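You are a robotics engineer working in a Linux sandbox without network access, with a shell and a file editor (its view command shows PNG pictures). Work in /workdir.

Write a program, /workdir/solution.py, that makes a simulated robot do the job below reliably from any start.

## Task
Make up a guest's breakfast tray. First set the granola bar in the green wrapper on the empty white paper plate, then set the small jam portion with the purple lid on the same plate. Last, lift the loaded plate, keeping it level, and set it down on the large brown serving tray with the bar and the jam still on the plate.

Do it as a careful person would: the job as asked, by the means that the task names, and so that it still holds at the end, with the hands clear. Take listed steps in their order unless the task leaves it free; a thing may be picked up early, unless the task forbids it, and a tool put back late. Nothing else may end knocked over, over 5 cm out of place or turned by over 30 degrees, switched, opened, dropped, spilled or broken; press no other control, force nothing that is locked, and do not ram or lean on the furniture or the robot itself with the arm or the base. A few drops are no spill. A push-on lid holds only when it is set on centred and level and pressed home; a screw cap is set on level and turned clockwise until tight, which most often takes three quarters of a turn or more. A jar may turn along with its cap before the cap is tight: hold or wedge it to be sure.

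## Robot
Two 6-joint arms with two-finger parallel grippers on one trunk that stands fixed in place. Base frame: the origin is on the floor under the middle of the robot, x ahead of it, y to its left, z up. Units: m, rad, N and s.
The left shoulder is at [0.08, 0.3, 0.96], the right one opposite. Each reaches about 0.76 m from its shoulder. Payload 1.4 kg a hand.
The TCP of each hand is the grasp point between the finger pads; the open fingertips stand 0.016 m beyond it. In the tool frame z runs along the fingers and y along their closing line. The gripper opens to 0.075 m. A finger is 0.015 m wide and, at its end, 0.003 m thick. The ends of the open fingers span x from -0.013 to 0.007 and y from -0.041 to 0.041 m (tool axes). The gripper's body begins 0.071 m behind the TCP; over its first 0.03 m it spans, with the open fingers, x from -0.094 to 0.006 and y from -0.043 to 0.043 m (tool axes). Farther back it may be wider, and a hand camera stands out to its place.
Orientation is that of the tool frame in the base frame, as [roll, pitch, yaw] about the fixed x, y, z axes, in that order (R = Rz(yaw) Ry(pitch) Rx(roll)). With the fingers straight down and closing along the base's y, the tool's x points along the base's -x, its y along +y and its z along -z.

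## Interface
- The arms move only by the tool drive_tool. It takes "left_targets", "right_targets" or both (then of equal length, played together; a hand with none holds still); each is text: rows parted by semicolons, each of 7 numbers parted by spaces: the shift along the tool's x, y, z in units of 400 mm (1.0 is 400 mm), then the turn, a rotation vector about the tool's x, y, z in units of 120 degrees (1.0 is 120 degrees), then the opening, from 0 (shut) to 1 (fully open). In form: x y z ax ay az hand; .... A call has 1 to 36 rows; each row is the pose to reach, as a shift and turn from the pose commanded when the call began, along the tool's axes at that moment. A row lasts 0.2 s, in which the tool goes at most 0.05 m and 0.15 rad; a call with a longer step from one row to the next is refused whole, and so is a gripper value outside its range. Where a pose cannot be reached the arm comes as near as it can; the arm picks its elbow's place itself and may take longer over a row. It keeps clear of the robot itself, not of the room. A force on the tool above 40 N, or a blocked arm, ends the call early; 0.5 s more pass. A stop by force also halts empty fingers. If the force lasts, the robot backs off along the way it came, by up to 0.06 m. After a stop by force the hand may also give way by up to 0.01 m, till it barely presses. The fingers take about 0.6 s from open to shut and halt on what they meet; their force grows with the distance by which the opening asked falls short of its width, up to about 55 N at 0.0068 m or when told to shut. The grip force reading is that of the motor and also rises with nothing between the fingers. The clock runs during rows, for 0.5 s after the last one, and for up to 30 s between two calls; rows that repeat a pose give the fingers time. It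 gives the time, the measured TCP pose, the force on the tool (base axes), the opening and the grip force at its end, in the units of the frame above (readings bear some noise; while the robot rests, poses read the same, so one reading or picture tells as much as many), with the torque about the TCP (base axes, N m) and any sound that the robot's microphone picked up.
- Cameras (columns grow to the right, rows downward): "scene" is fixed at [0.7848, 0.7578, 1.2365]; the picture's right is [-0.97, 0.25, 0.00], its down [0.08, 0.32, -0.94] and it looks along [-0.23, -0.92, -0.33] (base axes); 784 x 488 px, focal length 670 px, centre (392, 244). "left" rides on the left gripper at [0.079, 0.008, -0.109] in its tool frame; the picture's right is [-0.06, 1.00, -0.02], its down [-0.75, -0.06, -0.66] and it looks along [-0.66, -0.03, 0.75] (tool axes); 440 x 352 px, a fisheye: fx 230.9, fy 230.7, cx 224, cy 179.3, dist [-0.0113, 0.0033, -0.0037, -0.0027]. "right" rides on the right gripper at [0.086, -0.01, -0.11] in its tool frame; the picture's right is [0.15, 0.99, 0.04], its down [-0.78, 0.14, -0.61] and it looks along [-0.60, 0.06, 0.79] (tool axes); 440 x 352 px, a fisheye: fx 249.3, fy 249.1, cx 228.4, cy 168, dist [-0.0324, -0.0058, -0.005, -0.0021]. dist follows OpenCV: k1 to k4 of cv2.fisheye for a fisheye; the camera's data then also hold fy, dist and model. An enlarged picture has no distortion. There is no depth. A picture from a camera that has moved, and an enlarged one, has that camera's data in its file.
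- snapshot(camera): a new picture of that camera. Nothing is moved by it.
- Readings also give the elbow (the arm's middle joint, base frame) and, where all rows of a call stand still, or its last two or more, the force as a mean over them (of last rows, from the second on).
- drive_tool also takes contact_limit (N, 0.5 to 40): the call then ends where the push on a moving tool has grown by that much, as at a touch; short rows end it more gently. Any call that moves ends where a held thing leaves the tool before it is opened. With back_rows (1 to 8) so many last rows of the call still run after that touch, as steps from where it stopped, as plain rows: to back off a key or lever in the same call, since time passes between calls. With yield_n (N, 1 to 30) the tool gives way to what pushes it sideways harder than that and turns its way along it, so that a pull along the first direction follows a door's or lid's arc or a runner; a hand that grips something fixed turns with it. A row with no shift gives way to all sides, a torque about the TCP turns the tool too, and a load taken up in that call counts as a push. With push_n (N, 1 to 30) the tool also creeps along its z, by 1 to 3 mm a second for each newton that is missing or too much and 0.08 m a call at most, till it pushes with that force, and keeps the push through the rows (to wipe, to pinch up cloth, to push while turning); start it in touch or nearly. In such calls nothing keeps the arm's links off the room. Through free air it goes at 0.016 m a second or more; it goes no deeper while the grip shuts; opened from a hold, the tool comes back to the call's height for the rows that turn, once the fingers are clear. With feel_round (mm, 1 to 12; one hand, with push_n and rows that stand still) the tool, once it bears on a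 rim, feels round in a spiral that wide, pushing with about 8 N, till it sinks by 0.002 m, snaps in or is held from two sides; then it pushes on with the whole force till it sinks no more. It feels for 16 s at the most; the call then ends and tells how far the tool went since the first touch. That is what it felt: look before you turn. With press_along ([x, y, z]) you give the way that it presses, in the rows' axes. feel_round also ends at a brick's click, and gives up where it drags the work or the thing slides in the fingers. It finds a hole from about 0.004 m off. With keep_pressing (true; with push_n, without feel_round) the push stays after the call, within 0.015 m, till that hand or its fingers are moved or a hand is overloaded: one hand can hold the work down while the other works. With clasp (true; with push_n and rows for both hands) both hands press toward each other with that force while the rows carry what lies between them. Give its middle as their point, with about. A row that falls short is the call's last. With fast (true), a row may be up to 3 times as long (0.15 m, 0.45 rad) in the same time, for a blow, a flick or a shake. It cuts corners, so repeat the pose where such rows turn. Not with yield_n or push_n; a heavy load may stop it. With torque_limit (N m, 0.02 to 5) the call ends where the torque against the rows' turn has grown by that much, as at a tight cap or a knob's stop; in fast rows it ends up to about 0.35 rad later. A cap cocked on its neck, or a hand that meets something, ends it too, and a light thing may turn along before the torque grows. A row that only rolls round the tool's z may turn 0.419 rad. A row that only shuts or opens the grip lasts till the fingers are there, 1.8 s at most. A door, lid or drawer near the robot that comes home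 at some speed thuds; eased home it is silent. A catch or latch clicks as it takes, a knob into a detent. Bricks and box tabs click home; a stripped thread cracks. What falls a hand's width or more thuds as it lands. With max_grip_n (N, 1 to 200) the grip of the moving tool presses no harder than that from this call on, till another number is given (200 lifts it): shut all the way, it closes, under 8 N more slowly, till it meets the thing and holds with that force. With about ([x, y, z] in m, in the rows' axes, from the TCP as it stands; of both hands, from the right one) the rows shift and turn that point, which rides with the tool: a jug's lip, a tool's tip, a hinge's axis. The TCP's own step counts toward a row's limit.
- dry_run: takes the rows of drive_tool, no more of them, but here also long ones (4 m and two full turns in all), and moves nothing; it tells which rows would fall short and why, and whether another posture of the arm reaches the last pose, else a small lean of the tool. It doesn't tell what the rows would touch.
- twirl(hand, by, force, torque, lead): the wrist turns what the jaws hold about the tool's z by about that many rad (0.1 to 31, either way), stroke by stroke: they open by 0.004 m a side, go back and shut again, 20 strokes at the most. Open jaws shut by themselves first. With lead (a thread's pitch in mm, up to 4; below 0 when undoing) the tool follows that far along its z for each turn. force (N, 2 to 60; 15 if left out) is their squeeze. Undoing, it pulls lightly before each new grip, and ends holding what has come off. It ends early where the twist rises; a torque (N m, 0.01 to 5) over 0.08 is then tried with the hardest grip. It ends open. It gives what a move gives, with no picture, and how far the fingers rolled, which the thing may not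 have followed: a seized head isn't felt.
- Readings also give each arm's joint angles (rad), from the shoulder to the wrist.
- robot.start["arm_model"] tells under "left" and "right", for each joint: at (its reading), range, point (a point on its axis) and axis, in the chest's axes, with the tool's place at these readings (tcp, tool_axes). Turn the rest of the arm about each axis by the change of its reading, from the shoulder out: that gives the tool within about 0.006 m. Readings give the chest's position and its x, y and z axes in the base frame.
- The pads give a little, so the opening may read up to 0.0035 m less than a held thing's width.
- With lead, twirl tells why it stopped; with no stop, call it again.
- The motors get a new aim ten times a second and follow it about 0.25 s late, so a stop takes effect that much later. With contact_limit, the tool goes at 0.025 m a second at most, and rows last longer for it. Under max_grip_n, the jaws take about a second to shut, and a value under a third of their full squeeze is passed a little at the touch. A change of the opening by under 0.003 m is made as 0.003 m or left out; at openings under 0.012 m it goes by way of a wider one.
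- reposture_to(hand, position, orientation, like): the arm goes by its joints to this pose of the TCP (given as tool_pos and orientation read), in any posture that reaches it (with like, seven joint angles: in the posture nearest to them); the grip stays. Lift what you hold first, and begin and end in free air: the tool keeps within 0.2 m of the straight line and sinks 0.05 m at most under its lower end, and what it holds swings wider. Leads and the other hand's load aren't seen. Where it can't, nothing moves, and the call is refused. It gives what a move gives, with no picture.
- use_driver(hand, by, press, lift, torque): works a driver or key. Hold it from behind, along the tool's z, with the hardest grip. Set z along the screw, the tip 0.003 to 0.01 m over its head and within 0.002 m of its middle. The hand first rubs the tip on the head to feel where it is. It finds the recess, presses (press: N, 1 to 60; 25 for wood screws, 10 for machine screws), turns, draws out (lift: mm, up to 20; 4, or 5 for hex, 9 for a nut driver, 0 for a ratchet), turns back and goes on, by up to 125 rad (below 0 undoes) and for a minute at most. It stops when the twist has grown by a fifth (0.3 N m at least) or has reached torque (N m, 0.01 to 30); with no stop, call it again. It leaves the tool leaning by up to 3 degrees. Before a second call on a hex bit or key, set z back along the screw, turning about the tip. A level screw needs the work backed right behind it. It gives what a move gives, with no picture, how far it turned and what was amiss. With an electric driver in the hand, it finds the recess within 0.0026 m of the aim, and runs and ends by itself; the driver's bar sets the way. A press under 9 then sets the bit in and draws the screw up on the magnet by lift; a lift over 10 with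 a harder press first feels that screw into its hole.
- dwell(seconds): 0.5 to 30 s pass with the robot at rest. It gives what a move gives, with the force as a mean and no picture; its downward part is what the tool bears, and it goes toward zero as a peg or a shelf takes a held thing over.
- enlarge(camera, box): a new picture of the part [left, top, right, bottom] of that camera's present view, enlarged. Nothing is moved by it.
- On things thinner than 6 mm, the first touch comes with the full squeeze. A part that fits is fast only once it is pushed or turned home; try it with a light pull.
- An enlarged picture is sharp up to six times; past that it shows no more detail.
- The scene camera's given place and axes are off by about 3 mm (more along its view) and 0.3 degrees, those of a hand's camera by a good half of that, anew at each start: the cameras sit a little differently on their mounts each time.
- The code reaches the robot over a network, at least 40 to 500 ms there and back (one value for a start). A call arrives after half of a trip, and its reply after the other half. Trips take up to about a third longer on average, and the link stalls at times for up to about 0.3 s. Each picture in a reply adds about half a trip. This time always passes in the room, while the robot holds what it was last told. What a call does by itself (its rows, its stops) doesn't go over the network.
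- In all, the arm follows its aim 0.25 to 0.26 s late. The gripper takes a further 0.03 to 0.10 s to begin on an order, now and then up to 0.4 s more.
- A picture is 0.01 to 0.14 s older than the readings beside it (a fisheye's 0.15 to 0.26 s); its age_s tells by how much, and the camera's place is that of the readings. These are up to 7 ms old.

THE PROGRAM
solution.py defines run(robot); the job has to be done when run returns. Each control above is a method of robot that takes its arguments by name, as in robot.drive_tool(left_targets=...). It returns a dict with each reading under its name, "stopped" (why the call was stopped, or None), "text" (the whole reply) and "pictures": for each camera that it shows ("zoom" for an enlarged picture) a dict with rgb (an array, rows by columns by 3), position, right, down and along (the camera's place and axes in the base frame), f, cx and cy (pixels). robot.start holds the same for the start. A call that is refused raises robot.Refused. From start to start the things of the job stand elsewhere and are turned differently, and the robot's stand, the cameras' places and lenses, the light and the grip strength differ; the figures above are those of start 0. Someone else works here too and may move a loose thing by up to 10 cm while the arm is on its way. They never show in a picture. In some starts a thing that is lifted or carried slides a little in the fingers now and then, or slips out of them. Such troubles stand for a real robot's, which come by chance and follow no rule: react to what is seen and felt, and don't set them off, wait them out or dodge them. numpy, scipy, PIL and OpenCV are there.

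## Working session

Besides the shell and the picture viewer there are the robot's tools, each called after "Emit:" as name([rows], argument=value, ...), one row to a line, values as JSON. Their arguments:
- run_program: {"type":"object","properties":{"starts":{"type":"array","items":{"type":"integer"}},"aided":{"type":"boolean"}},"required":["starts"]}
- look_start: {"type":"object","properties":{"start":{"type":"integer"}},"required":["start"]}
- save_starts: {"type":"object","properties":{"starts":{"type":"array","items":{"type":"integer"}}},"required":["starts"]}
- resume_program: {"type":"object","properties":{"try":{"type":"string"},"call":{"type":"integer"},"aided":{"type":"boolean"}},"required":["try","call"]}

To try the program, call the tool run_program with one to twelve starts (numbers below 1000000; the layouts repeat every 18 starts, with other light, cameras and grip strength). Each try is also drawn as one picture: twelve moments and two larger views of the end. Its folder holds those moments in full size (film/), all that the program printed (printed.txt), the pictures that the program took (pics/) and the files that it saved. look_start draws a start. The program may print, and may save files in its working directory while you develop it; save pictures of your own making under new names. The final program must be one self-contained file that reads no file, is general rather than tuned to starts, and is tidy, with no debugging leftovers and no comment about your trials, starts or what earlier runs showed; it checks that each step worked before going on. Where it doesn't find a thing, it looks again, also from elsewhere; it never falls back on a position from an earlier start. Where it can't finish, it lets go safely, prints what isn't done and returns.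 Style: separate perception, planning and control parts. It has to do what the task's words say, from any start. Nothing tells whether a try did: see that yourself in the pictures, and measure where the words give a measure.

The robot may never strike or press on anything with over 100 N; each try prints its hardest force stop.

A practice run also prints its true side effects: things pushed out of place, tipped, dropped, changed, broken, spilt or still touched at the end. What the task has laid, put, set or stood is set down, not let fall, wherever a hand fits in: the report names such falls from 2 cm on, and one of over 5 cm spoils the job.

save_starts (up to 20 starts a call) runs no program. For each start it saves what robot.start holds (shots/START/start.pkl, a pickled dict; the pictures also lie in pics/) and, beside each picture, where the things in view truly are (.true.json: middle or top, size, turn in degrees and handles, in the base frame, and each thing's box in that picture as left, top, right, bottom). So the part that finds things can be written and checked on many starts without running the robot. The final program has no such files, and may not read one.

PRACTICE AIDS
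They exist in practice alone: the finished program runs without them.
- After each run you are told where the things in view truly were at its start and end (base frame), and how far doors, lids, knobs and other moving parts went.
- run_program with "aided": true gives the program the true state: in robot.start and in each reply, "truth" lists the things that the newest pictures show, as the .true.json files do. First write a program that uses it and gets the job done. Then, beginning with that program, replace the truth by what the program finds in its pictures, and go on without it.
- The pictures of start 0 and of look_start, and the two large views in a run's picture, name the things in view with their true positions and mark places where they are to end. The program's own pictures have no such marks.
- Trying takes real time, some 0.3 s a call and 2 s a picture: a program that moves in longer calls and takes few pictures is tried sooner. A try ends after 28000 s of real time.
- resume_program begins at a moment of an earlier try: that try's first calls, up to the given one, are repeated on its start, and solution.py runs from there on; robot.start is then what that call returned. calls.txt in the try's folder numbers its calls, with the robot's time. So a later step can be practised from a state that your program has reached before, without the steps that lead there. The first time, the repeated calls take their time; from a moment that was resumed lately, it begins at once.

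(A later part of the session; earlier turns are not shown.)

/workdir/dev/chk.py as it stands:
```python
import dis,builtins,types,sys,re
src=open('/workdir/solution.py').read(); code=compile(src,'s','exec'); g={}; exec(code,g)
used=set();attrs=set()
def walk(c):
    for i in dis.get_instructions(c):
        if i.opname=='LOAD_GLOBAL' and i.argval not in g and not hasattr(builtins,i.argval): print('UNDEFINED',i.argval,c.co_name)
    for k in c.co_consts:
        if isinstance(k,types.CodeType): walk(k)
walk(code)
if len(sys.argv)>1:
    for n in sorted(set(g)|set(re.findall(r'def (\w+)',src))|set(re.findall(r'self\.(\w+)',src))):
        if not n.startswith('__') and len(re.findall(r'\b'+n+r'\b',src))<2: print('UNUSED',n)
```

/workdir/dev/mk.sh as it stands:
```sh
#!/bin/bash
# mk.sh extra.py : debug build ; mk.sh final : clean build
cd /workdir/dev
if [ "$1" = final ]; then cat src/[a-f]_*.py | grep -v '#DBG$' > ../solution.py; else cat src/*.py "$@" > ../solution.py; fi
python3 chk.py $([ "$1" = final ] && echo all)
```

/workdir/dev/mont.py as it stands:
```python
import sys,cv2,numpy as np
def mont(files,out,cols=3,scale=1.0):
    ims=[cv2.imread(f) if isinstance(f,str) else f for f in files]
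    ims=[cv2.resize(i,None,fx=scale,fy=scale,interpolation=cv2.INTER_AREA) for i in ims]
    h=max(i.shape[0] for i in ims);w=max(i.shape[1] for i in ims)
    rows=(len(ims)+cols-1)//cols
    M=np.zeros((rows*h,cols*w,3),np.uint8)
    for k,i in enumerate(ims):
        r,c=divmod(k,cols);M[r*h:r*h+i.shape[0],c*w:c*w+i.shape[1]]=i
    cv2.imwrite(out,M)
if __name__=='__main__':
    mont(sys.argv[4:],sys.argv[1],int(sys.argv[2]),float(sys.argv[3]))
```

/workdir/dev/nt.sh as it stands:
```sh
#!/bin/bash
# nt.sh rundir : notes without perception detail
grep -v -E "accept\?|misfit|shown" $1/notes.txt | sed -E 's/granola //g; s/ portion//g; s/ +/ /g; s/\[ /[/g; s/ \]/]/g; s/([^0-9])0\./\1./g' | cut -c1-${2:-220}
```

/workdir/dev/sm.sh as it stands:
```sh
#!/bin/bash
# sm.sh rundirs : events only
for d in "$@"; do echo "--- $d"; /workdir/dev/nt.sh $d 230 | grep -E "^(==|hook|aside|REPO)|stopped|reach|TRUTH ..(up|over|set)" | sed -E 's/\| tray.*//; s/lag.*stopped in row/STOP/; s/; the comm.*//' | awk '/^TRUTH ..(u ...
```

View /workdir/dev/m1.png

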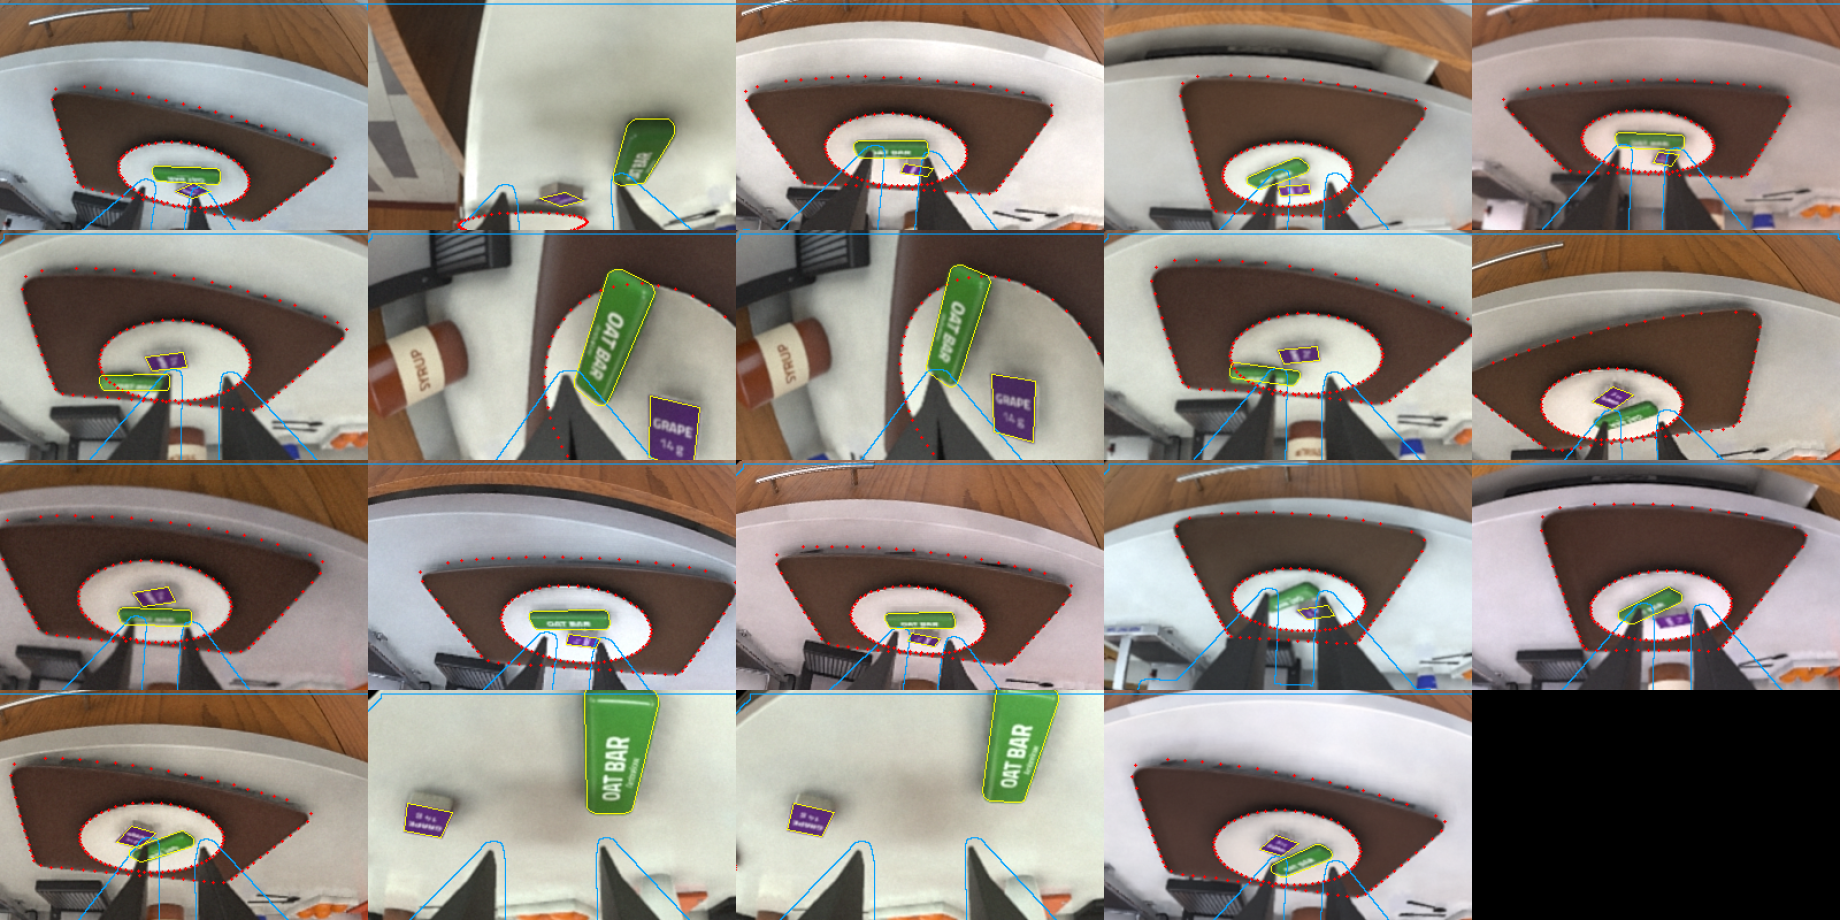

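```bash
cd /workdir/dev && ./mk.sh && python3 -c "import sys; sys.path.insert(0,'..'); import solution" && echo built; cat rel.py
```

```text
built
import re,sys,numpy as np
for d in sys.argv[1:]:
    T={}
    for l in open(d+'/notes.txt'):
        m=re.match(r'TRUTH \d\d(in|shut|up|over|landed|out) ',l)
        if m:
            o={a:(np.array(eval(b)),float(c),float(t)) for a,b,c,t in re.findall(r'\| (\w+) (\[.*?\]) y(-?\d+) t(\d+)',l)}
            if all(k in o for k in('bar','plat','port')):
                y=np.radians(o['plat'][1]);R=np.array([[np.cos(y),np.sin(y)],[-np.sin(y),np.cos(y)]])
                T[m[1]]=np.array([R@(o[k][0]-o['plat'][0])[:2] for k in('bar','port')]),o['plat'][2]
    k=list(T)
    print(d[5:],*[f"{b}:{(np.linalg.norm(T[b][0]-T[a][0],axis=1)*1e3).round().astype(int)}t{T[b][1]:.0f}" for a,b in zip(k,k[1:])],'| r',(np.linalg.norm(T[k[-1]][0],axis=1)*1e3).round() if k else '')
```

Emit:
run_program(starts=[23,75,62,10,108,38,51,96,45,47,49,52], aided=true)

```text
start 23: the program ran to its end; ended at 196 s after 139 calls; force stops 0; side effects: none; picture: runs/029_start23/film.png
truly, at the start (base frame, m): granola bar middle [0.661, 0.325, 0.866], turned 39.0 degrees; paper plate middle [0.596, -0.014, 0.866], turned -13.0 degrees; jam portion middle [0.75, 0.144, 0.865], turned 117.0 degrees; serving tray middle [0.635, -0.419, 0.867], turned 12.0 degrees
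truly, at the end (base frame, m): granola bar middle [0.616, -0.441, 0.879], turned -42.0 degrees; paper plate middle [0.629, -0.422, 0.874], turned -27.0 degrees; jam portion middle [0.645, -0.397, 0.879], turned 23.0 degrees; serving tray middle [0.635, -0.419, 0.867], turned 12.0 degrees; plastic cup middle [0.882, 0.336, 0.902], turned 52.0 degrees
truly, parts that move: crockery cupboard door turns from 0 (shut) to 100 (open) degrees: 16.6 at the start, 16.6 to 16.6 on the way, 16.6 at the end; upper cutlery drawer slides from 0 (shut) to 420 (open) mm: 0 at the start, 0 to 0 on the way, 0 at the end
Done: the plate stands on the tray with the granola bar and the jam on it.

start 75: the program ran to its end; ended at 166 s after 115 calls; force stops 0; side effects: top jam tipped; picture: runs/029_start75/film.png
truly, at the start (base frame, m): granola bar middle [0.631, 0.41, 0.877], turned 173.0 degrees; paper plate middle [0.595, 0.055, 0.878], turned 12.0 degrees; jam portion middle [0.621, 0.313, 0.877], turned -135.0 degrees; serving tray middle [0.638, -0.36, 0.878], turned 94.0 degrees; upper cutlery drawer middle [0.72, -0.456, 0.659], slid to 0.0 (shut 0.0, open 0.42)
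truly, at the end (base frame, m): granola bar middle [0.612, -0.358, 0.891], turned 94.0 degrees; paper plate middle [0.652, -0.353, 0.886], turned -43.0 degrees; jam portion middle [0.638, -0.334, 0.899], turned -175.0 degrees; serving tray middle [0.638, -0.36, 0.878], turned 94.0 degrees
truly, parts that move: upper cutlery drawer slides from 0 (shut) to 420 (open) mm: 0 at the start, 0 to 0 on the way, 0 at the end; crockery cupboard door turns from 0 (shut) to 100 (open) degrees: 16.4 at the start, 16.4 to 16.4 on the way, 16.4 at the end
Done: the plate stands on the tray with the granola bar and the jam on it.

start 62: the program ran to its end; ended at 196 s after 128 calls; force stops 0; side effects: none; picture: runs/029_start62/film.png
truly, at the start (base frame, m): granola bar middle [0.515, 0.358, 0.875], turned -109.0 degrees; paper plate middle [0.578, 0.138, 0.876], turned -171.0 degrees; jam portion middle [0.585, 0.383, 0.875], turned -1.0 degrees; serving tray middle [0.727, -0.167, 0.876], turned -174.0 degrees; upper cutlery drawer middle [0.67, -0.387, 0.658], slid to 0.0837 (shut 0.0, open 0.42); plastic fork middle [0.709, -0.239, 0.627], turned -83.0 degrees; plastic fork middle [0.735, -0.237, 0.627], turned -83.0 degrees; plastic fork tray middle [0.735, -0.236, 0.633], turned -84.0 degrees; plastic fork middle [0.727, -0.399, 0.627], turned -83.0 degrees
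truly, at the end (base frame, m): granola bar middle [0.713, -0.19, 0.889], turned 140.0 degrees; paper plate middle [0.729, -0.171, 0.884], turned 177.0 degrees; jam portion middle [0.761, -0.148, 0.888], turned 17.0 degrees; serving tray middle [0.727, -0.167, 0.876], turned -174.0 degrees; plastic cup middle [0.794, 0.512, 0.911], turned 37.0 degrees
truly, parts that move: upper cutlery drawer slides from 0 (shut) to 420 (open) mm: 83.7 at the start, 83.7 to 83.7 on the way, 83.7 at the end; crockery cupboard door turns from 0 (shut) to 100 (open) degrees: 0 at the start, 0 to 0 on the way, 0 at the end
Done: the plate stands on the tray with the granola bar and the jam on it.

start 10: the program ran to its end; ended at 156 s after 129 calls; force stops 0; side effects: none; picture: runs/029_start10/film.png
truly, at the start (base frame, m): granola bar middle [0.523, 0.32, 0.869], turned 95.0 degrees; paper plate middle [0.532, 0.009, 0.87], turned 1.0 degrees; jam portion middle [0.524, 0.189, 0.868], turned -114.0 degrees; serving tray middle [0.692, -0.327, 0.87], turned 78.0 degrees; upper cutlery drawer middle [0.671, -0.501, 0.652], slid to 0.0 (shut 0.0, open 0.42)
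truly, at the end (base frame, m): granola bar middle [0.668, -0.319, 0.883], turned 77.0 degrees; paper plate middle [0.695, -0.323, 0.878], turned -70.0 degrees; jam portion middle [0.729, -0.32, 0.882], turned 160.0 degrees; serving tray middle [0.691, -0.326, 0.87], turned 78.0 degrees; plastic cup middle [0.762, 0.443, 0.906], turned 40.0 degrees
truly, parts that move: upper cutlery drawer slides from 0 (shut) to 420 (open) mm: 0 at the start, 0 to 0 on the way, 0 at the end; crockery cupboard door turns from 0 (shut) to 100 (open) degrees: 0 at the start, 0 to 0 on the way, 0 at the end
Done: the plate stands on the tray with the granola bar and the jam on it.

start 108: the program ran to its end; ended at 140 s after 116 calls; force stops 0; side effects: none; picture: runs/029_start108/film.png
truly, at the start (base frame, m): granola bar middle [0.638, 0.21, 0.872], turned -77.0 degrees; paper plate middle [0.537, 0.028, 0.873], turned -17.0 degrees; jam portion middle [0.503, 0.225, 0.871], turned -74.0 degrees; serving tray middle [0.705, -0.324, 0.873], turned -102.0 degrees; plastic cup middle [0.748, 0.445, 0.911], turned 29.0 degrees; upper cutlery drawer middle [0.679, -0.481, 0.654], slid to 0.0 (shut 0.0, open 0.42); crockery cupboard door middle [0.487, 0.238, 0.48], turned to 0.0 degrees (shut 0.0, open 100.0)
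truly, at the end (base frame, m): granola bar middle [0.683, -0.343, 0.886], turned -56.0 degrees; paper plate middle [0.699, -0.321, 0.881], turned -40.0 degrees; jam portion middle [0.726, -0.31, 0.884], turned -170.0 degrees; serving tray middle [0.705, -0.324, 0.873], turned -102.0 degrees; plastic cup middle [0.748, 0.445, 0.911], turned 29.0 degrees
truly, parts that move: upper cutlery drawer slides from 0 (shut) to 420 (open) mm: 0 at the start, 0 to 0 on the way, 0 at the end; crockery cupboard door turns from 0 (shut) to 100 (open) degrees: 0 at the start, 0 to 0 on the way, 0 at the end
Done: the plate stands on the tray with the granola bar and the jam on it.

start 38: the program ran to its end; ended at 221 s after 128 calls; force stops 0; side effects: none; picture: runs/029_start38/film.png
truly, at the start (base frame, m): granola bar middle [0.642, 0.194, 0.868], turned 125.0 degrees; paper plate middle [0.635, -0.051, 0.869], turned 11.0 degrees; jam portion middle [0.672, 0.099, 0.867], turned -32.0 degrees; serving tray middle [0.739, -0.441, 0.869], turned -92.0 degrees
truly, at the end (base frame, m): granola bar middle [0.796, -0.437, 0.883], turned 90.0 degrees; paper plate middle [0.766, -0.423, 0.877], turned -34.0 degrees; jam portion middle [0.751, -0.435, 0.881], turned -67.0 degrees; serving tray middle [0.739, -0.441, 0.869], turned -92.0 degrees
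truly, parts that move: crockery cupboard door turns from 0 (shut) to 100 (open) degrees: 0 at the start, 0 to 0 on the way, 0 at the end; upper cutlery drawer slides from 0 (shut) to 420 (open) mm: 0 at the start, 0 to 0 on the way, 0 at the end
Done: the plate stands on the tray with the granola bar and the jam on it.

start 51: the program ran to its end; ended at 154 s after 122 calls; force stops 0; side effects: none; picture: runs/029_start51/film.png
truly, at the start (base frame, m): granola bar middle [0.624, 0.203, 0.878], turned -142.0 degrees; paper plate middle [0.621, 0.02, 0.878], turned 12.0 degrees; jam portion middle [0.724, 0.186, 0.876], turned 83.0 degrees; serving tray middle [0.729, -0.314, 0.879], turned -81.0 degrees; upper cutlery drawer middle [0.666, -0.495, 0.66], slid to 0.0498 (shut 0.0, open 0.42); plastic fork tray middle [0.755, -0.357, 0.636], turned -93.0 degrees
truly, at the end (base frame, m): granola bar middle [0.694, -0.336, 0.891], turned 104.0 degrees; paper plate middle [0.721, -0.33, 0.886], turned -39.0 degrees; jam portion middle [0.743, -0.327, 0.89], turned -14.0 degrees; serving tray middle [0.728, -0.314, 0.879], turned -81.0 degrees
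truly, parts that move: upper cutlery drawer slides from 0 (shut) to 420 (open) mm: 49.8 at the start, 49.8 to 49.8 on the way, 49.8 at the end; crockery cupboard door turns from 0 (shut) to 100 (open) degrees: 0 at the start, 0 to 0 on the way, 0 at the end
Done: the plate stands on the tray with the granola bar and the jam on it.

start 96: the program ran to its end; ended at 148 s after 116 calls; force stops 0; side effects: none; picture: runs/029_start96/film.png
truly, at the start (base frame, m): granola bar middle [0.543, 0.289, 0.869], turned 173.0 degrees; paper plate middle [0.553, 0.086, 0.87], turned -5.0 degrees; jam portion middle [0.664, 0.33, 0.868], turned -116.0 degrees; serving tray middle [0.68, -0.353, 0.87], turned 14.0 degrees; upper cutlery drawer middle [0.713, -0.412, 0.651], slid to 0.0 (shut 0.0, open 0.42)
truly, at the end (base frame, m): granola bar middle [0.665, -0.363, 0.883], turned 133.0 degrees; paper plate middle [0.683, -0.351, 0.878], turned -27.0 degrees; jam portion middle [0.71, -0.331, 0.882], turned -168.0 degrees; serving tray middle [0.68, -0.353, 0.87], turned 14.0 degrees
truly, parts that move: upper cutlery drawer slides from 0 (shut) to 420 (open) mm: 0 at the start, 0 to 0 on the way, 0 at the end; crockery cupboard door turns from 0 (shut) to 100 (open) degrees: 0 at the start, 0 to 0 on the way, 0 at the end
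Done: the plate stands on the tray with the granola bar and the jam on it.

start 45: the program ran to its end; ended at 142 s after 115 calls; force stops 0; side effects: none; picture: runs/029_start45/film.png
truly, at the start (base frame, m): granola bar middle [0.678, 0.293, 0.866], turned -61.0 degrees; paper plate middle [0.548, 0.037, 0.866], turned 9.0 degrees; jam portion middle [0.554, 0.334, 0.865], turned 75.0 degrees; serving tray middle [0.616, -0.345, 0.867], turned -66.0 degrees; upper cutlery drawer middle [0.644, -0.497, 0.648], slid to 0.0 (shut 0.0, open 0.42)
truly, at the end (base frame, m): granola bar middle [0.595, -0.355, 0.879], turned -75.0 degrees; paper plate middle [0.618, -0.344, 0.874], turned -31.0 degrees; jam portion middle [0.65, -0.337, 0.878], turned -21.0 degrees; serving tray middle [0.616, -0.345, 0.867], turned -66.0 degrees; plastic cup middle [0.775, 0.467, 0.902], turned 31.0 degrees; upper cutlery drawer middle [0.644, -0.497, 0.648], slid to 0.0 (shut 0.0, open 0.42)
truly, parts that move: upper cutlery drawer slides from 0 (shut) to 420 (open) mm: 0 at the start, 0 to 0 on the way, 0 at the end; crockery cupboard door turns from 0 (shut) to 100 (open) degrees: 0 at the start, 0 to 0 on the way, 0 at the end
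Done: the plate stands on the tray with the granola bar and the jam on it.

start 47: the program ran to its end; ended at 159 s after 114 calls; force stops 0; side effects: none; picture: runs/029_start47/film.png
truly, at the start (base frame, m): granola bar middle [0.653, 0.269, 0.883], turned 35.0 degrees; paper plate middle [0.597, -0.031, 0.883], turned 172.0 degrees; jam portion middle [0.581, 0.127, 0.881], turned -84.0 degrees; serving tray middle [0.699, -0.378, 0.884], turned -79.0 degrees; upper cutlery drawer middle [0.698, -0.538, 0.665], slid to 0.0 (shut 0.0, open 0.42); crockery cupboard door middle [0.562, 0.192, 0.49], turned to 0.0 degrees (shut 0.0, open 100.0)
truly, at the end (base frame, m): granola bar middle [0.684, -0.398, 0.896], turned -38.0 degrees; paper plate middle [0.706, -0.379, 0.891], turned 158.0 degrees; jam portion middle [0.714, -0.349, 0.895], turned -144.0 degrees; serving tray middle [0.699, -0.378, 0.884], turned -79.0 degrees; plastic cup middle [0.892, 0.356, 0.92], turned 71.0 degrees
truly, parts that move: upper cutlery drawer slides from 0 (shut) to 420 (open) mm: 0 at the start, 0 to 0 on the way, 0 at the end; crockery cupboard door turns from 0 (shut) to 100 (open) degrees: 0 at the start, 0 to 0 on the way, 0 at the end
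Done: the plate stands on the tray with the granola bar and the jam on it.

start 49: the program ran to its end; ended at 196 s after 115 calls; force stops 0; side effects: none; picture: runs/029_start49/film.png
truly, at the start (base frame, m): granola bar middle [0.68, 0.302, 0.882], turned 128.0 degrees; paper plate middle [0.584, 0.091, 0.882], turned 10.0 degrees; jam portion middle [0.558, 0.26, 0.881], turned -14.0 degrees; serving tray middle [0.701, -0.235, 0.883], turned 94.0 degrees; crockery cupboard door middle [0.445, 0.267, 0.49], turned to 16.9 degrees (shut 0.0, open 100.0); upper cutlery drawer middle [0.75, -0.424, 0.664], slid to 0.0 (shut 0.0, open 0.42)
truly, at the end (base frame, m): granola bar middle [0.672, -0.235, 0.895], turned 101.0 degrees; paper plate middle [0.703, -0.225, 0.89], turned -40.0 degrees; jam portion middle [0.728, -0.214, 0.894], turned -167.0 degrees; serving tray middle [0.701, -0.235, 0.883], turned 94.0 degrees; plastic cup middle [0.83, 0.461, 0.918], turned 56.0 degrees
truly, parts that move: crockery cupboard door turns from 0 (shut) to 100 (open) degrees: 16.9 at the start, 16.9 to 16.9 on the way, 16.9 at the end; upper cutlery drawer slides from 0 (shut) to 420 (open) mm: 0 at the start, 0 to 0 on the way, 0 at the end
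Done: the plate stands on the tray with the granola bar and the jam on it.

start 52: the program ran to its end; ended at 180 s after 117 calls; force stops 0; side effects: none; picture: runs/029_start52/film.png
truly, at the start (base frame, m): granola bar middle [0.591, 0.404, 0.881], turned 103.0 degrees; paper plate middle [0.598, 0.04, 0.881], turned -6.0 degrees; jam portion middle [0.688, 0.201, 0.88], turned 95.0 degrees; serving tray middle [0.738, -0.285, 0.882], turned 96.0 degrees
truly, at the end (base frame, m): granola bar middle [0.734, -0.285, 0.894], turned 114.0 degrees; paper plate middle [0.747, -0.284, 0.889], turned -53.0 degrees; jam portion middle [0.783, -0.264, 0.893], turned -2.0 degrees; serving tray middle [0.738, -0.285, 0.882], turned 96.0 degrees; plastic cup middle [0.817, 0.425, 0.92], turned 66.0 degrees
truly, parts that move: upper cutlery drawer slides from 0 (shut) to 420 (open) mm: 0 at the start, 0 to 0 on the way, 0 at the end
Done: the plate stands on the tray with the granola bar and the jam on it.
```

```bash
cd /workdir/dev && python3 rel.py ../runs/029_*; ./sm.sh ../runs/029_* | grep -v '^$' | cut -c1-260; ./nt.sh ../runs/029_start75 200 | sed -n '/== jam/,/== paper/p'; python3 mont.py m1.png 4 0.6 ../runs/029_start75/close_0[3-7]*.jpg ../runs/029_start75/look0[678].jpg
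```

```text
ns/029_start10 shut:[2 6]t2 up:[0 2]t2 over:[1 1]t2 landed:[1 1]t2 out:[0 0]t0 | r [27. 34.]
ns/029_start108 shut:[ 3 13]t2 up:[0 1]t1 over:[1 1]t2 landed:[1 1]t3 out:[1 0]t0 | r [27. 29.]
ns/029_start23 shut:[2 0]t1 up:[1 1]t4 over:[1 1]t3 landed:[1 1]t4 out:[1 1]t0 | r [23. 30.]
ns/029_start38 shut:[4 1]t2 up:[24  9]t4 over:[11  5]t8 landed:[3 1]t8 out:[6 1]t0 | r [33. 19.]
ns/029_start45 shut:[2 7]t2 up:[1 1]t1 over:[1 0]t1 landed:[1 0]t2 out:[0 0]t0 | r [25. 33.]
ns/029_start47 shut:[1 3]t1 up:[1 0]t2 over:[2 2]t3 landed:[1 0]t3 out:[1 1]t0 | r [29. 31.]
ns/029_start49 shut:[2 4]t1 up:[0 0]t1 over:[0 0]t1 landed:[1 0]t1 out:[1 1]t0 | r [33. 27.]
ns/029_start51 shut:[1 6]t2 up:[0 0]t3 over:[0 0]t2 landed:[1 0]t2 out:[0 1]t0 | r [28. 22.]
ns/029_start52 shut:[14 10]t3 up:[0 1]t4 over:[1 0]t2 landed:[1 1]t3 out:[0 1]t0 | r [13. 41.]
ns/029_start62 shut:[4 9]t2 up:[1 2]t1 over:[1 1]t4 landed:[1 0]t3 out:[1 0]t0 | r [25. 39.]
ns/029_start75 shut:[13 39]t2 up:[0 1]t1 over:[1 1]t4 landed:[1 1]t4 out:[7 2]t0 | r [40. 24.]
ns/029_start96 shut:[3 3]t2 up:[1 1]t4 over:[0 0]t3 landed:[1 0]t3 out:[1 1]t0 | r [22. 34.]
--- ../runs/029_start10
== bar left; == put bar; TRUTH 03set | bar [.522, -.014, .875] y148 t0 | plat [.532, .009, .87] y1 t0 | port [.524, .189, .868] y-114 t0 
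== jam left; == put jam; TRUTH 06set | bar [.522, -.015, .875] y148 t0 | plat [.532, .009, .87] y1 t0 | port [.546, .042, .874] y-129 t0 
== plate right; == put plate; 09up plat [.527, .005, .894] y2 t2 ; 10over plat [.696, -.317, .9] y-69 t2 ; 
--- ../runs/029_start108
== bar left; == put bar; TRUTH 03set | bar [.531, .002, .878] y-32 t0 | plat [.537, .028, .873] y-17 t0 | port [.503, .225, .871] y-74 t0 
== jam left; == put jam; TRUTH 06set | bar [.531, .002, .878] y-32 t0 | plat [.537, .028, .873] y-17 t0 | port [.551, .058, .876] y-137 t0 
== plate right; == put plate; 09up plat [.534, .022, .896] y-18 t1 ; 10over plat [.691, -.32, .903] y-40 t2 ; 
--- ../runs/029_start23
== bar left; == put bar; TRUTH 03set | bar [.587, -.038, .872] y-30 t0 | plat [.596, -.014, .866] y-13 t0 | port [.75, .144, .865] y117 t0 
== jam left; hook 12.85 63 .009 .01001
hook 11.95 59 .009 .01143
aside 5.063 [-.09 .02 -.] 0
== jam left; == put jam; TRUTH 08set | bar [.587, -.038, .871] y-30 t0 | plat [.596, -.014, .866] y-13 t0 | port [.607, .014, .871] y36 t0 
== plate right; == put plate; 11up plat [.594, -.016, .887] y-12 t4 ; 12over plat [.619, -.42, .9] y-27 t3 ; 
--- ../runs/029_start38
== bar left; == put bar; TRUTH 03set | bar [.643, -.026, .874] y154 t0 | plat [.635, -.051, .869] y11 t0 | port [.672, .099, .867] y-32 t0 
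== jam left; == put jam; TRUTH 06set | bar [.645, -.027, .874] y154 t0 | plat [.637, -.052, .869] y11 t0 | port [.62, -.069, .875] y-18 t4 
== plate right; == put plate; 09up plat [.636, -.057, .89] y7 t4 ; 10over plat [.76, -.42, .894] y-32 t8 ; 
--- ../runs/029_start45
== bar left; == put bar; TRUTH 03set | bar [.541, .014, .871] y-34 t0 | plat [.55, .037, .866] y9 t0 | port [.554, .334, .865] y75 t0 
== jam left; == put jam; TRUTH 06set | bar [.541, .013, .871] y-34 t0 | plat [.55, .036, .866] y9 t0 | port [.568, .067, .872] y25 t0 
== plate right; == put plate; 09up plat [.549, .03, .892] y7 t1 ; 10over plat [.609, -.343, .895] y-31 t1 ; 
--- ../runs/029_start47
== bar left; == put bar; TRUTH 03set | bar [.576, -.056, .89] y-23 t1 | plat [.597, -.031, .883] y172 t0 | port [.581, .127, .881] y-84 t0 
== jam left; == put jam; TRUTH 06set | bar [.578, -.055, .888] y-23 t0 | plat [.597, -.031, .883] y172 t0 | port [.599, .0, .887] y-129 t1 
== plate right; == put plate; 09up plat [.592, -.033, .906] y172 t2 ; 10over plat [.699, -.376, .909] y158 t3 ; 
--- ../runs/029_start49
== bar left; == put bar; TRUTH 03set | bar [.575, .063, .888] y152 t0 | plat [.584, .091, .882] y10 t0 | port [.558, .26, .881] y-14 t0 
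== jam left; == put jam; TRUTH 06set | bar [.575, .063, .887] y152 t0 | plat [.585, .091, .882] y10 t0 | port [.597, .12, .886] y-117 t0 
== plate right; == put plate; 09up plat [.582, .087, .905] y10 t1 ; 10over plat [.699, -.221, .919] y-39 t1 ; 
--- ../runs/029_start51
== bar left; == put bar; TRUTH 03set | bar [.611, -.008, .884] y155 t0 | plat [.623, .019, .878] y12 t0 | port [.724, .186, .876] y83 t0 
== jam left; == put jam; TRUTH 06set | bar [.612, -.007, .883] y155 t0 | plat [.624, .018, .878] y12 t0 | port [.633, .043, .883] y41 t3 
== plate right; == put plate; 09up plat [.626, .015, .901] y10 t3 ; 10over plat [.718, -.328, .904] y-39 t2 ; 
--- ../runs/029_start52
== bar left; == put bar; TRUTH 03set | bar [.589, .017, .886] y150 t0 | plat [.598, .04, .881] y-6 t0 | port [.688, .201, .88] y95 t0 
== jam left; == put jam; TRUTH 06set | bar [.59, .017, .886] y150 t0 | plat [.598, .04, .881] y-6 t0 | port [.613, .071, .885] y38 t0 
== plate right; == put plate; 09up plat [.597, .042, .903] y-2 t4 ; 10over plat [.745, -.282, .915] y-53 t2 ; 
--- ../runs/029_start62
== bar left; == put bar; TRUTH 03set | bar [.569, .117, .881] y151 t0 | plat [.578, .138, .876] y-171 t0 | port [.585, .383, .875] y-1 t0 
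== jam left; == put jam; TRUTH 06set | bar [.57, .117, .881] y151 t0 | plat [.578, .138, .876] y-171 t0 | port [.612, .17, .881] y28 t1 
== plate right; == put plate; 09up plat [.575, .133, .901] y-172 t1 ; 10over plat [.718, -.173, .901] y177 t4 ; 
--- ../runs/029_start75
== bar left; == put bar; TRUTH 03set | bar [.579, .025, .883] y157 t1 | plat [.595, .055, .878] y12 t0 | port [.621, .313, .877] y-135 t0 
== jam left; == put jam; TRUTH 06set | bar [.579, .025, .883] y157 t0 | plat [.595, .055, .878] y12 t0 | port [.598, .083, .883] y-122 t2 
== plate right; == put plate; 09up plat [.594, .052, .9] y10 t1 ; 10over plat [.647, -.35, .915] y-43 t4 ; 
--- ../runs/029_start96
== bar left; == put bar; TRUTH 03set | bar [.542, .066, .875] y153 t0 | plat [.553, .086, .87] y-5 t0 | port [.664, .33, .868] y-116 t0 
== jam left; == put jam; TRUTH 06set | bar [.543, .065, .875] y153 t0 | plat [.553, .085, .87] y-5 t0 | port [.575, .113, .874] y-148 t0 
== plate right; == put plate; 09up plat [.551, .084, .895] y-2 t4 ; 10over plat [.672, -.352, .89] y-27 t3 ; 
== jam left
pick jam cost .35 skew/lean/side [. 39. .] off 0 need 32 slack .01568 gaps [.013 .117 .038] open .06277 True
l t 60.4 true [.606 .3314 .95] lag [-1.8 -1.4 4.3] F [-10.6 -2.7 -2.9] elb .7 .65 w .0628 0
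LOOK 6 left err [.4914 -.8965 1.6234] +- [.5669 .636 2.8135] | plate [.589 .057 .869 . 1. . .] | bar [.574 .023 .875 150.89 1. .251 -.325] | jam [.625 .309 .869 132.912 1.004 . .]
pick jam cost .358 skew/lean/side [. 39. .] off 0 need 30 slack .02037 gaps [.013 .112 .038] open .06314 True
l t 63 true [.6191 .3161 .9168] lag [-2.1 3.1 6.9] F [-6.7 -.9 .2] elb .764 .74 w .0628 0
l t 63.9 true [.6195 .3131 .9077] lag [-3.5 2.8 3.6] F [-7.1 -2.1 -1.1] elb .761 .71 w .0628 .1
still there? [1.8979]
l t 65.3 true [.6231 .3139 .8967] lag [-.7 3.6 7.8] F [-5.4 -.7 .7] elb .798 .78 w .0628 0
l t 66.2 true [.6214 .3139 .8894] lag [-1.4 4.1 4.5] F [4. 1.9 1.7] elb .831 .81 w .0628 0
l t 67.1 true [.6231 .3138 .8889] lag [.4 4.5 8.] F [1.9 .4 1.8] elb .834 .83 w .0628 0
l t 68 true [.6231 .3136 .8863] lag [.4 4.3 9.4] F [4.1 1.5 4.4] elb .846 .84 w .0627 0
l t 68.9 true [.623 .3136 .8859] lag [1.2 4.6 13.] F [5.9 2.4 5.6] elb .869 .87 w .0627 .1
l t 69.8 true [.6233 .3135 .8856] lag [1.5 4.5 16.7] F [7.2 3.6 7.3] elb .871 .88 w .0627 .1
touched [2.115 .5197 -.32]
l t 70.7 true [.6233 .3135 .8858] lag [1.5 4.5 11.9] F [-.4 1.1 3.7] elb .869 .87 w .0627 0
l t 71.6 true [.6233 .3134 .8861] lag [1.5 4.4 7.9] F [.2 1.4 2.8] elb .867 .85 w .0628 0
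TRUTH 04down | bar [.579, .025, .883] y157 t0 | plat [.595, .055, .878] y12 t0 | port [.621, .313, .877] y-135 t0 | tray [.638, -.36, .878] y94 t0
l t 75.6 true [.6235 .3127 .8865] lag [1.7 3.7 8.] F [-5.6 -.7 -.6] elb .846 .85 w .0334 7
l t 77.7 true [.6217 .3144 .9276] lag [.5 1.4 5.8] F [-8.4 -1.2 -1.8] elb .646 .67 w .0334 6.8
TRUTH 05held | bar [.579, .025, .883] y157 t0 | plat [.595, .055, .878] y12 t0 | port [.62, .313, .918] y-135 t0 | tray [.638, -.36, .878] y94 t0
== put jam
place jam cost .4705 d [.012 .024] swing/tip [. .] slack/over/near/lens [.049 . .01 .04]
l t 81.6 true [.5517 .104 .9142] lag [-3.3 2.1 -7.6] F [1.9 -.1 -.5] elb 1.386 1.37 w .0334 6.9
l t 82.5 true [.5513 .1042 .9161] lag [-3.7 2.3 -11.7] F [. -.5 -3.4] elb 1.379 1.35 w .0334 7.1
LOOK 7 left err [2.8485 .0374 -1.4652] +- [.3149 .5473 1.0032] | plate [.591 .054 .869 . 1.001 . .] | bar [.574 .035 .873 157.945 .992 2.207 .233]
place jam cost 1.987 d [.012 .03] swing/tip [-8. .] slack/over/near/lens [.053 .001 .008 .044]
l t 87 true [.596 .0875 .9233] lag [-2.2 .8 1.5] F [-12.4 3.2 -3.1] elb 1.087 1.06 w .0334 7
l t 88.1 true [.5984 .0872 .9201] lag [.2 .5 8.3] F [-1.4 .2 1.4] elb 1.087 1.09 w .0334 7.2
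l t 89 true [.5973 .0872 .9112] lag [-.7 .8 6.5] F [-4.8 1.3 .3] elb 1.101 1.09 w .0334 6.9
l t 90.1 true [.5989 .0863 .9036] lag [.5 .2 8.8] F [4.3 -1.3 1.3] elb 1.119 1.12 w .0334 7.5
l t 91 true [.5987 .0868 .8984] lag [.7 .5 7.6] F [-1.2 -.2 2.3] elb 1.134 1.14 w .0334 6.7
l t 91.9 true [.5984 .0857 .8952] lag [.6 -.6 8.4] F [5.9 -3. 2.] elb 1.147 1.15 w .0334 7
l t 92.8 true [.5983 .0862 .8921] lag [.6 -.6 9.3] F [. -.7 2.7] elb 1.157 1.16 w .0334 6.8
l t 93.7 true [.5982 .0865 .8883] lag [.6 -.6 9.5] F [1.5 -1.4 2.4] elb 1.171 1.17 w .0334 6.9
l t 94.6 true [.6005 .0857 .8881] lag [2.9 -1.5 13.3] F [5.6 -2.1 4.1] elb 1.178 1.18 w .0336 6.9
l t 95.5 true [.6016 .0856 .887] lag [4. -1.6 16.2] F [2. -.9 3.4] elb 1.187 1.19 w .0336 7.4
touched [3.433 -1.1414 -4.7704]
l t 96.4 true [.6016 .0858 .8871] lag [4. -1.4 11.3] F [-6.1 2.1 .4] elb 1.185 1.18 w .0334 7.6
l t 97.3 true [.6 .0862 .8872] lag [2.4 -1. 7.7] F [-6.6 2.6 .7] elb 1.18 1.17 w .0334 6.7
TRUTH 06set | bar [.579, .025, .883] y157 t0 | plat [.595, .055, .878] y12 t0 | port [.598, .083, .883] y-122 t2 | tray [.638, -.36, .878] y94 t0
l t 98.9 true [.5999 .0857 .8875] lag [2.3 -1.5 8.] F [-2.8 .5 1.3] elb 1.18 1.17 w .0445 .1
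l t 100.6 true [.5962 .0873 .9529] lag [-1.4 .1 -8.] F [-1.8 . -2.4] elb .892 .87 w .0445 0
l t 102.7 true [.4422 .1164 1.048] lag [4.9 1. -.9] F [-.4 .6 -.9] elb 1.344 1.35 w .0255 .1
LOOK 8 left err [1.5332 -1.0061 4.6722] +- [.5164 .457 2.309] | plate [.595 .055 .869 . .998 . .] | bar [.577 .026 .874 154.448 .993 .931 1.582] | jam [.599 .082 .874 147.049 .993 1.108 1.242]
l t 107.6 true [.4792 .2999 1.0515] lag [-.8 -.1 2.5] F [-4.6 -1.5 -4.2] elb 1.314 1.32 w .0255 0
r t 109.1 true [.4649 -.1946 1.0469] lag [-1.7 .3 -2.1] F [-2.6 -.6 -2.2] elb 1.321 1.32 w .026 .1
LOOK 9 right err [.2163 -.5555 4.2971] +- [.2179 .3796 2.2117] | plate [.588 .057 .869 . 1.002 . .] | tray [.647 -.357 .869 -84.489 .994 . .] | bar [.576 .028 .875 159.605 .996 -.253 .45] | jam [.591 
== plate right
LOOK 10 scene err [-.0507 -.2621 -2.4362] +- [.1649 .2134 3.0605] | tray [.645 -.346 .869 -86.259 1.023 . .]
rim .3666 yaw/roll [19.0129 -90.] [.1129 .173 .0084]
r t 117.2 true [.435 .0008 .9788] lag [.9 -.5 5.2] F [.8 1.4 2.9] elb 2.061 2.07 w .026 0
LOOK 11 right err [.7037 .4966 .9642] +- [.5101 .4747 3.1694] | plate [.598 .059 .869 . 1. . .]
rim .3805 yaw/roll [18.6885 -90.] [.11 .173 .0083]
r t 119.6 true [.46 .0095 .9131] lag [-2.7 -1.4 -.5] F [-3.8 -1.9 1.9] elb 2.056 2.05 w .026 .2
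LOOK 12 right err [.8973 .3852 1.3125] +- [.3739 .4215 2.5152] | plate [.602 .059 .869 . 1. . .]
rim .3681 yaw/roll [18.4763 -90.] [.1097 .1721 .0083]
r t 122 true [.4756 .0139 .8979] lag [-2.1 -.9 2.3] F [-2.7 -4. 1.1] elb 2.007 2 w .026 .1
r t 122.9 true [.478 .0136 .8933] lag [-3. -2.6 .5] F [-2. -3.5 -.7] elb 2.002 1.99 w .026 0
r t 123.9 true [.4802 .017 .8974] lag [-2.1 -.7 3.5] F [-5.7 -4.9 3.3] elb 1.988 1.98 w .026 .1
r t 125.4 true [.5036 .0237 .8923] lag [-2.8 -.7 5.2] F [-2.5 -2.7 1.5] elb 1.892 1.88 w .026 0
miss [-.6156 .0003 -1.2918]
TRUTH 07in | bar [.58, .025, .883] y157 t0 | plat [.595, .056, .878] y12 t0 | port [.598, .083, .882] y-122 t0 | tray [.638, -.36, .878] y94 t0
r t 127.1 true [.5035 .0232 .8866] lag [-2.9 -1.2 3.5] F [-2.7 -2.1 1.6] elb 1.892 1.88 w .0191 0
r t 128 true [.5026 .0235 .8828] lag [-3.8 -.9 3.2] F [-5.8 -6.6 2.7] elb 1.89 1.88 w .012 .2
r t 128.9 true [.5023 .0228 .8813] lag [-4.1 -1.6 3.7] F [-4. -1.6 3.1] elb 1.892 1.88 w .0085 2.5
r t 130.3 true [.506 .0266 .8857] lag [-.4 2.2 9.9] F [-2.9 -3. 2.4] elb 1.887 1.88 w .004 .5
r t 132.1 true [.506 .0265 .8856] lag [-.4 2.1 9.8] F [-3.8 -2.5 1.6] elb 1.887 1.88 w .0029 9.3
TRUTH 08shut | bar [.575, .013, .887] y140 t10 | plat [.598, .055, .88] y10 t2 | port [.573, .055, .893] y45 t92 | tray [.638, -.36, .878] y94 t0
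== put plate
r t 134.1 true [.5017 .0236 .8984] lag [-4.3 -2.9 -17.2] F [-.2 . -3.9] elb 1.874 1.86 w .0029 9.1
r t 135.2 true [.5021 .0237 .9111] lag [-3.9 -2.8 -16.5] F [.7 -.5 -3.3] elb 1.861 1.85 w .0029 9.8
TRUTH 09up | bar [.571, .01, .909] y140 t12 | plat [.594, .052, .9] y10 t1 | port [.57, .052, .914] y-147 t89 | tray [.638, -.36, .878] y94 t0
LOOK 13 hand err [. . .] +- [.2 .2 1.] | plate [.502 .022 .913 -1.755 1. 4.622 -5.759]
held [.0003 -.0308 .098] [. -.8927 -.4507]
LOOK 14 scene err [.0159 -.2639 -3.6694] +- [.1441 .1969 2.6939] | tray [.646 -.343 .869 -86.118 1.021 . .]
tray moved [.001 .0031 . .0025 -.0022 . .]
landing .7097 [.008 -. .0998 .0336 .0114] -30
r t 142.7 true [.5692 -.2929 .9164] lag [-3.3 4.5 -3.7] F [-3.6 -1. .1] elb 1.848 1.83 w .0029 10.4
LOOK 15 hand err [. . .] +- [.2 .2 1.] | plate [.57 -.294 .916 -.866 1. .338 -2.015]
held [.0023 -.0351 .0978] [.0243 -.8807 -.473]
LOOK 16 scene err [-.0743 -.3077 -3.8019] +- [.1341 .1863 2.5875] | tray [.642 -.359 .869 93.291 .995 . .]
tray moved [-.0029 -.0121 . 3.1337 -.0277 . .]
landing .8466 [.008 -. .1017 .0336 .0102] -30
TRUTH 10over | bar [.599, -.357, .92] y87 t7 | plat [.647, -.35, .915] y-43 t4 | port [.632, -.331, .928] y-8 t94 | tray [.638, -.36, .878] y94 t0
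r t 149.7 true [.5688 -.2941 .9037] lag [-3.2 1.7 -1.] F [-1.5 .3 1.6] elb 1.845 1.83 w .0029 9.2
r t 150.8 true [.5712 -.2949 .8924] lag [-2.3 1.8 .7] F [-.7 .8 1.6] elb 1.845 1.84 w .0029 9.3
r t 151.7 true [.5727 -.2954 .8921] lag [-1.2 1.8 4.4] F [.8 .4 .4] elb 1.847 1.84 w .0029 9.7
r t 152.6 true [.5733 -.2956 .8911] lag [-.6 1.6 7.4] F [-5.3 -.2 3.9] elb 1.845 1.84 w .0029 9.6
touched [1.348 .2263 2.4003]
r t 153.5 true [.5734 -.2957 .8916] lag [-.5 1.5 2.9] F [-2.6 -.3 .7] elb 1.845 1.84 w .0029 9.2
r t 154.4 true [.5734 -.2957 .8916] lag [-.5 1.5 -.8] F [-1.3 .4 -.8] elb 1.845 1.83 w .0029 8.9
TRUTH 11landed | bar [.604, -.36, .896] y87 t8 | plat [.651, -.353, .89] y-44 t4 | port [.636, -.333, .903] y-18 t94 | tray [.638, -.36, .878] y94 t0
r t 156.2 true [.5746 -.2969 .8961] lag [.7 .3 3.7] F [-1. . -.3] elb 1.841 1.83 w .0208 0
r t 158.5 true [.5746 -.297 .8977] lag [-.4 1. -1.1] F [-.1 .9 .1] elb 1.693 1.69 w .0208 0
r t 160.4 true [.5492 -.2765 .9105] lag [3.5 .4 -5.5] F [3.5 1.4 -2.3] elb 1.754 1.77 w .0208 .1
TRUTH 12out | bar [.612, -.358, .891] y94 t0 | plat [.652, -.353, .886] y-43 t0 | port [.638, -.334, .899] y-175 t90 | tray [.638, -.36, .878] y94 t0
r t 162.2 true [.5464 -.2776 .9632] lag [.7 -.7 -11.2] F [-2.7 -2.7 -3.1] elb 1.653 1.65 w .0208 .1
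r t 165.9 true [.4773 -.3489 1.0426] lag [.3 1.3 -6.4] F [-.3 -.4 -3.4] elb 1.353 1.34 w .026 .1
LOOK 17 right err [.6725 -.8809 3.2915] +- [.394 .2818 1.8181] | plate [.651 -.35 .879 . 1.003 .097 -.729] | tray [.64 -.357 .869 -84.683 .988 . .] | bar [.616 -.356 .883 96.042 .998 .005 .271] | jam 
```

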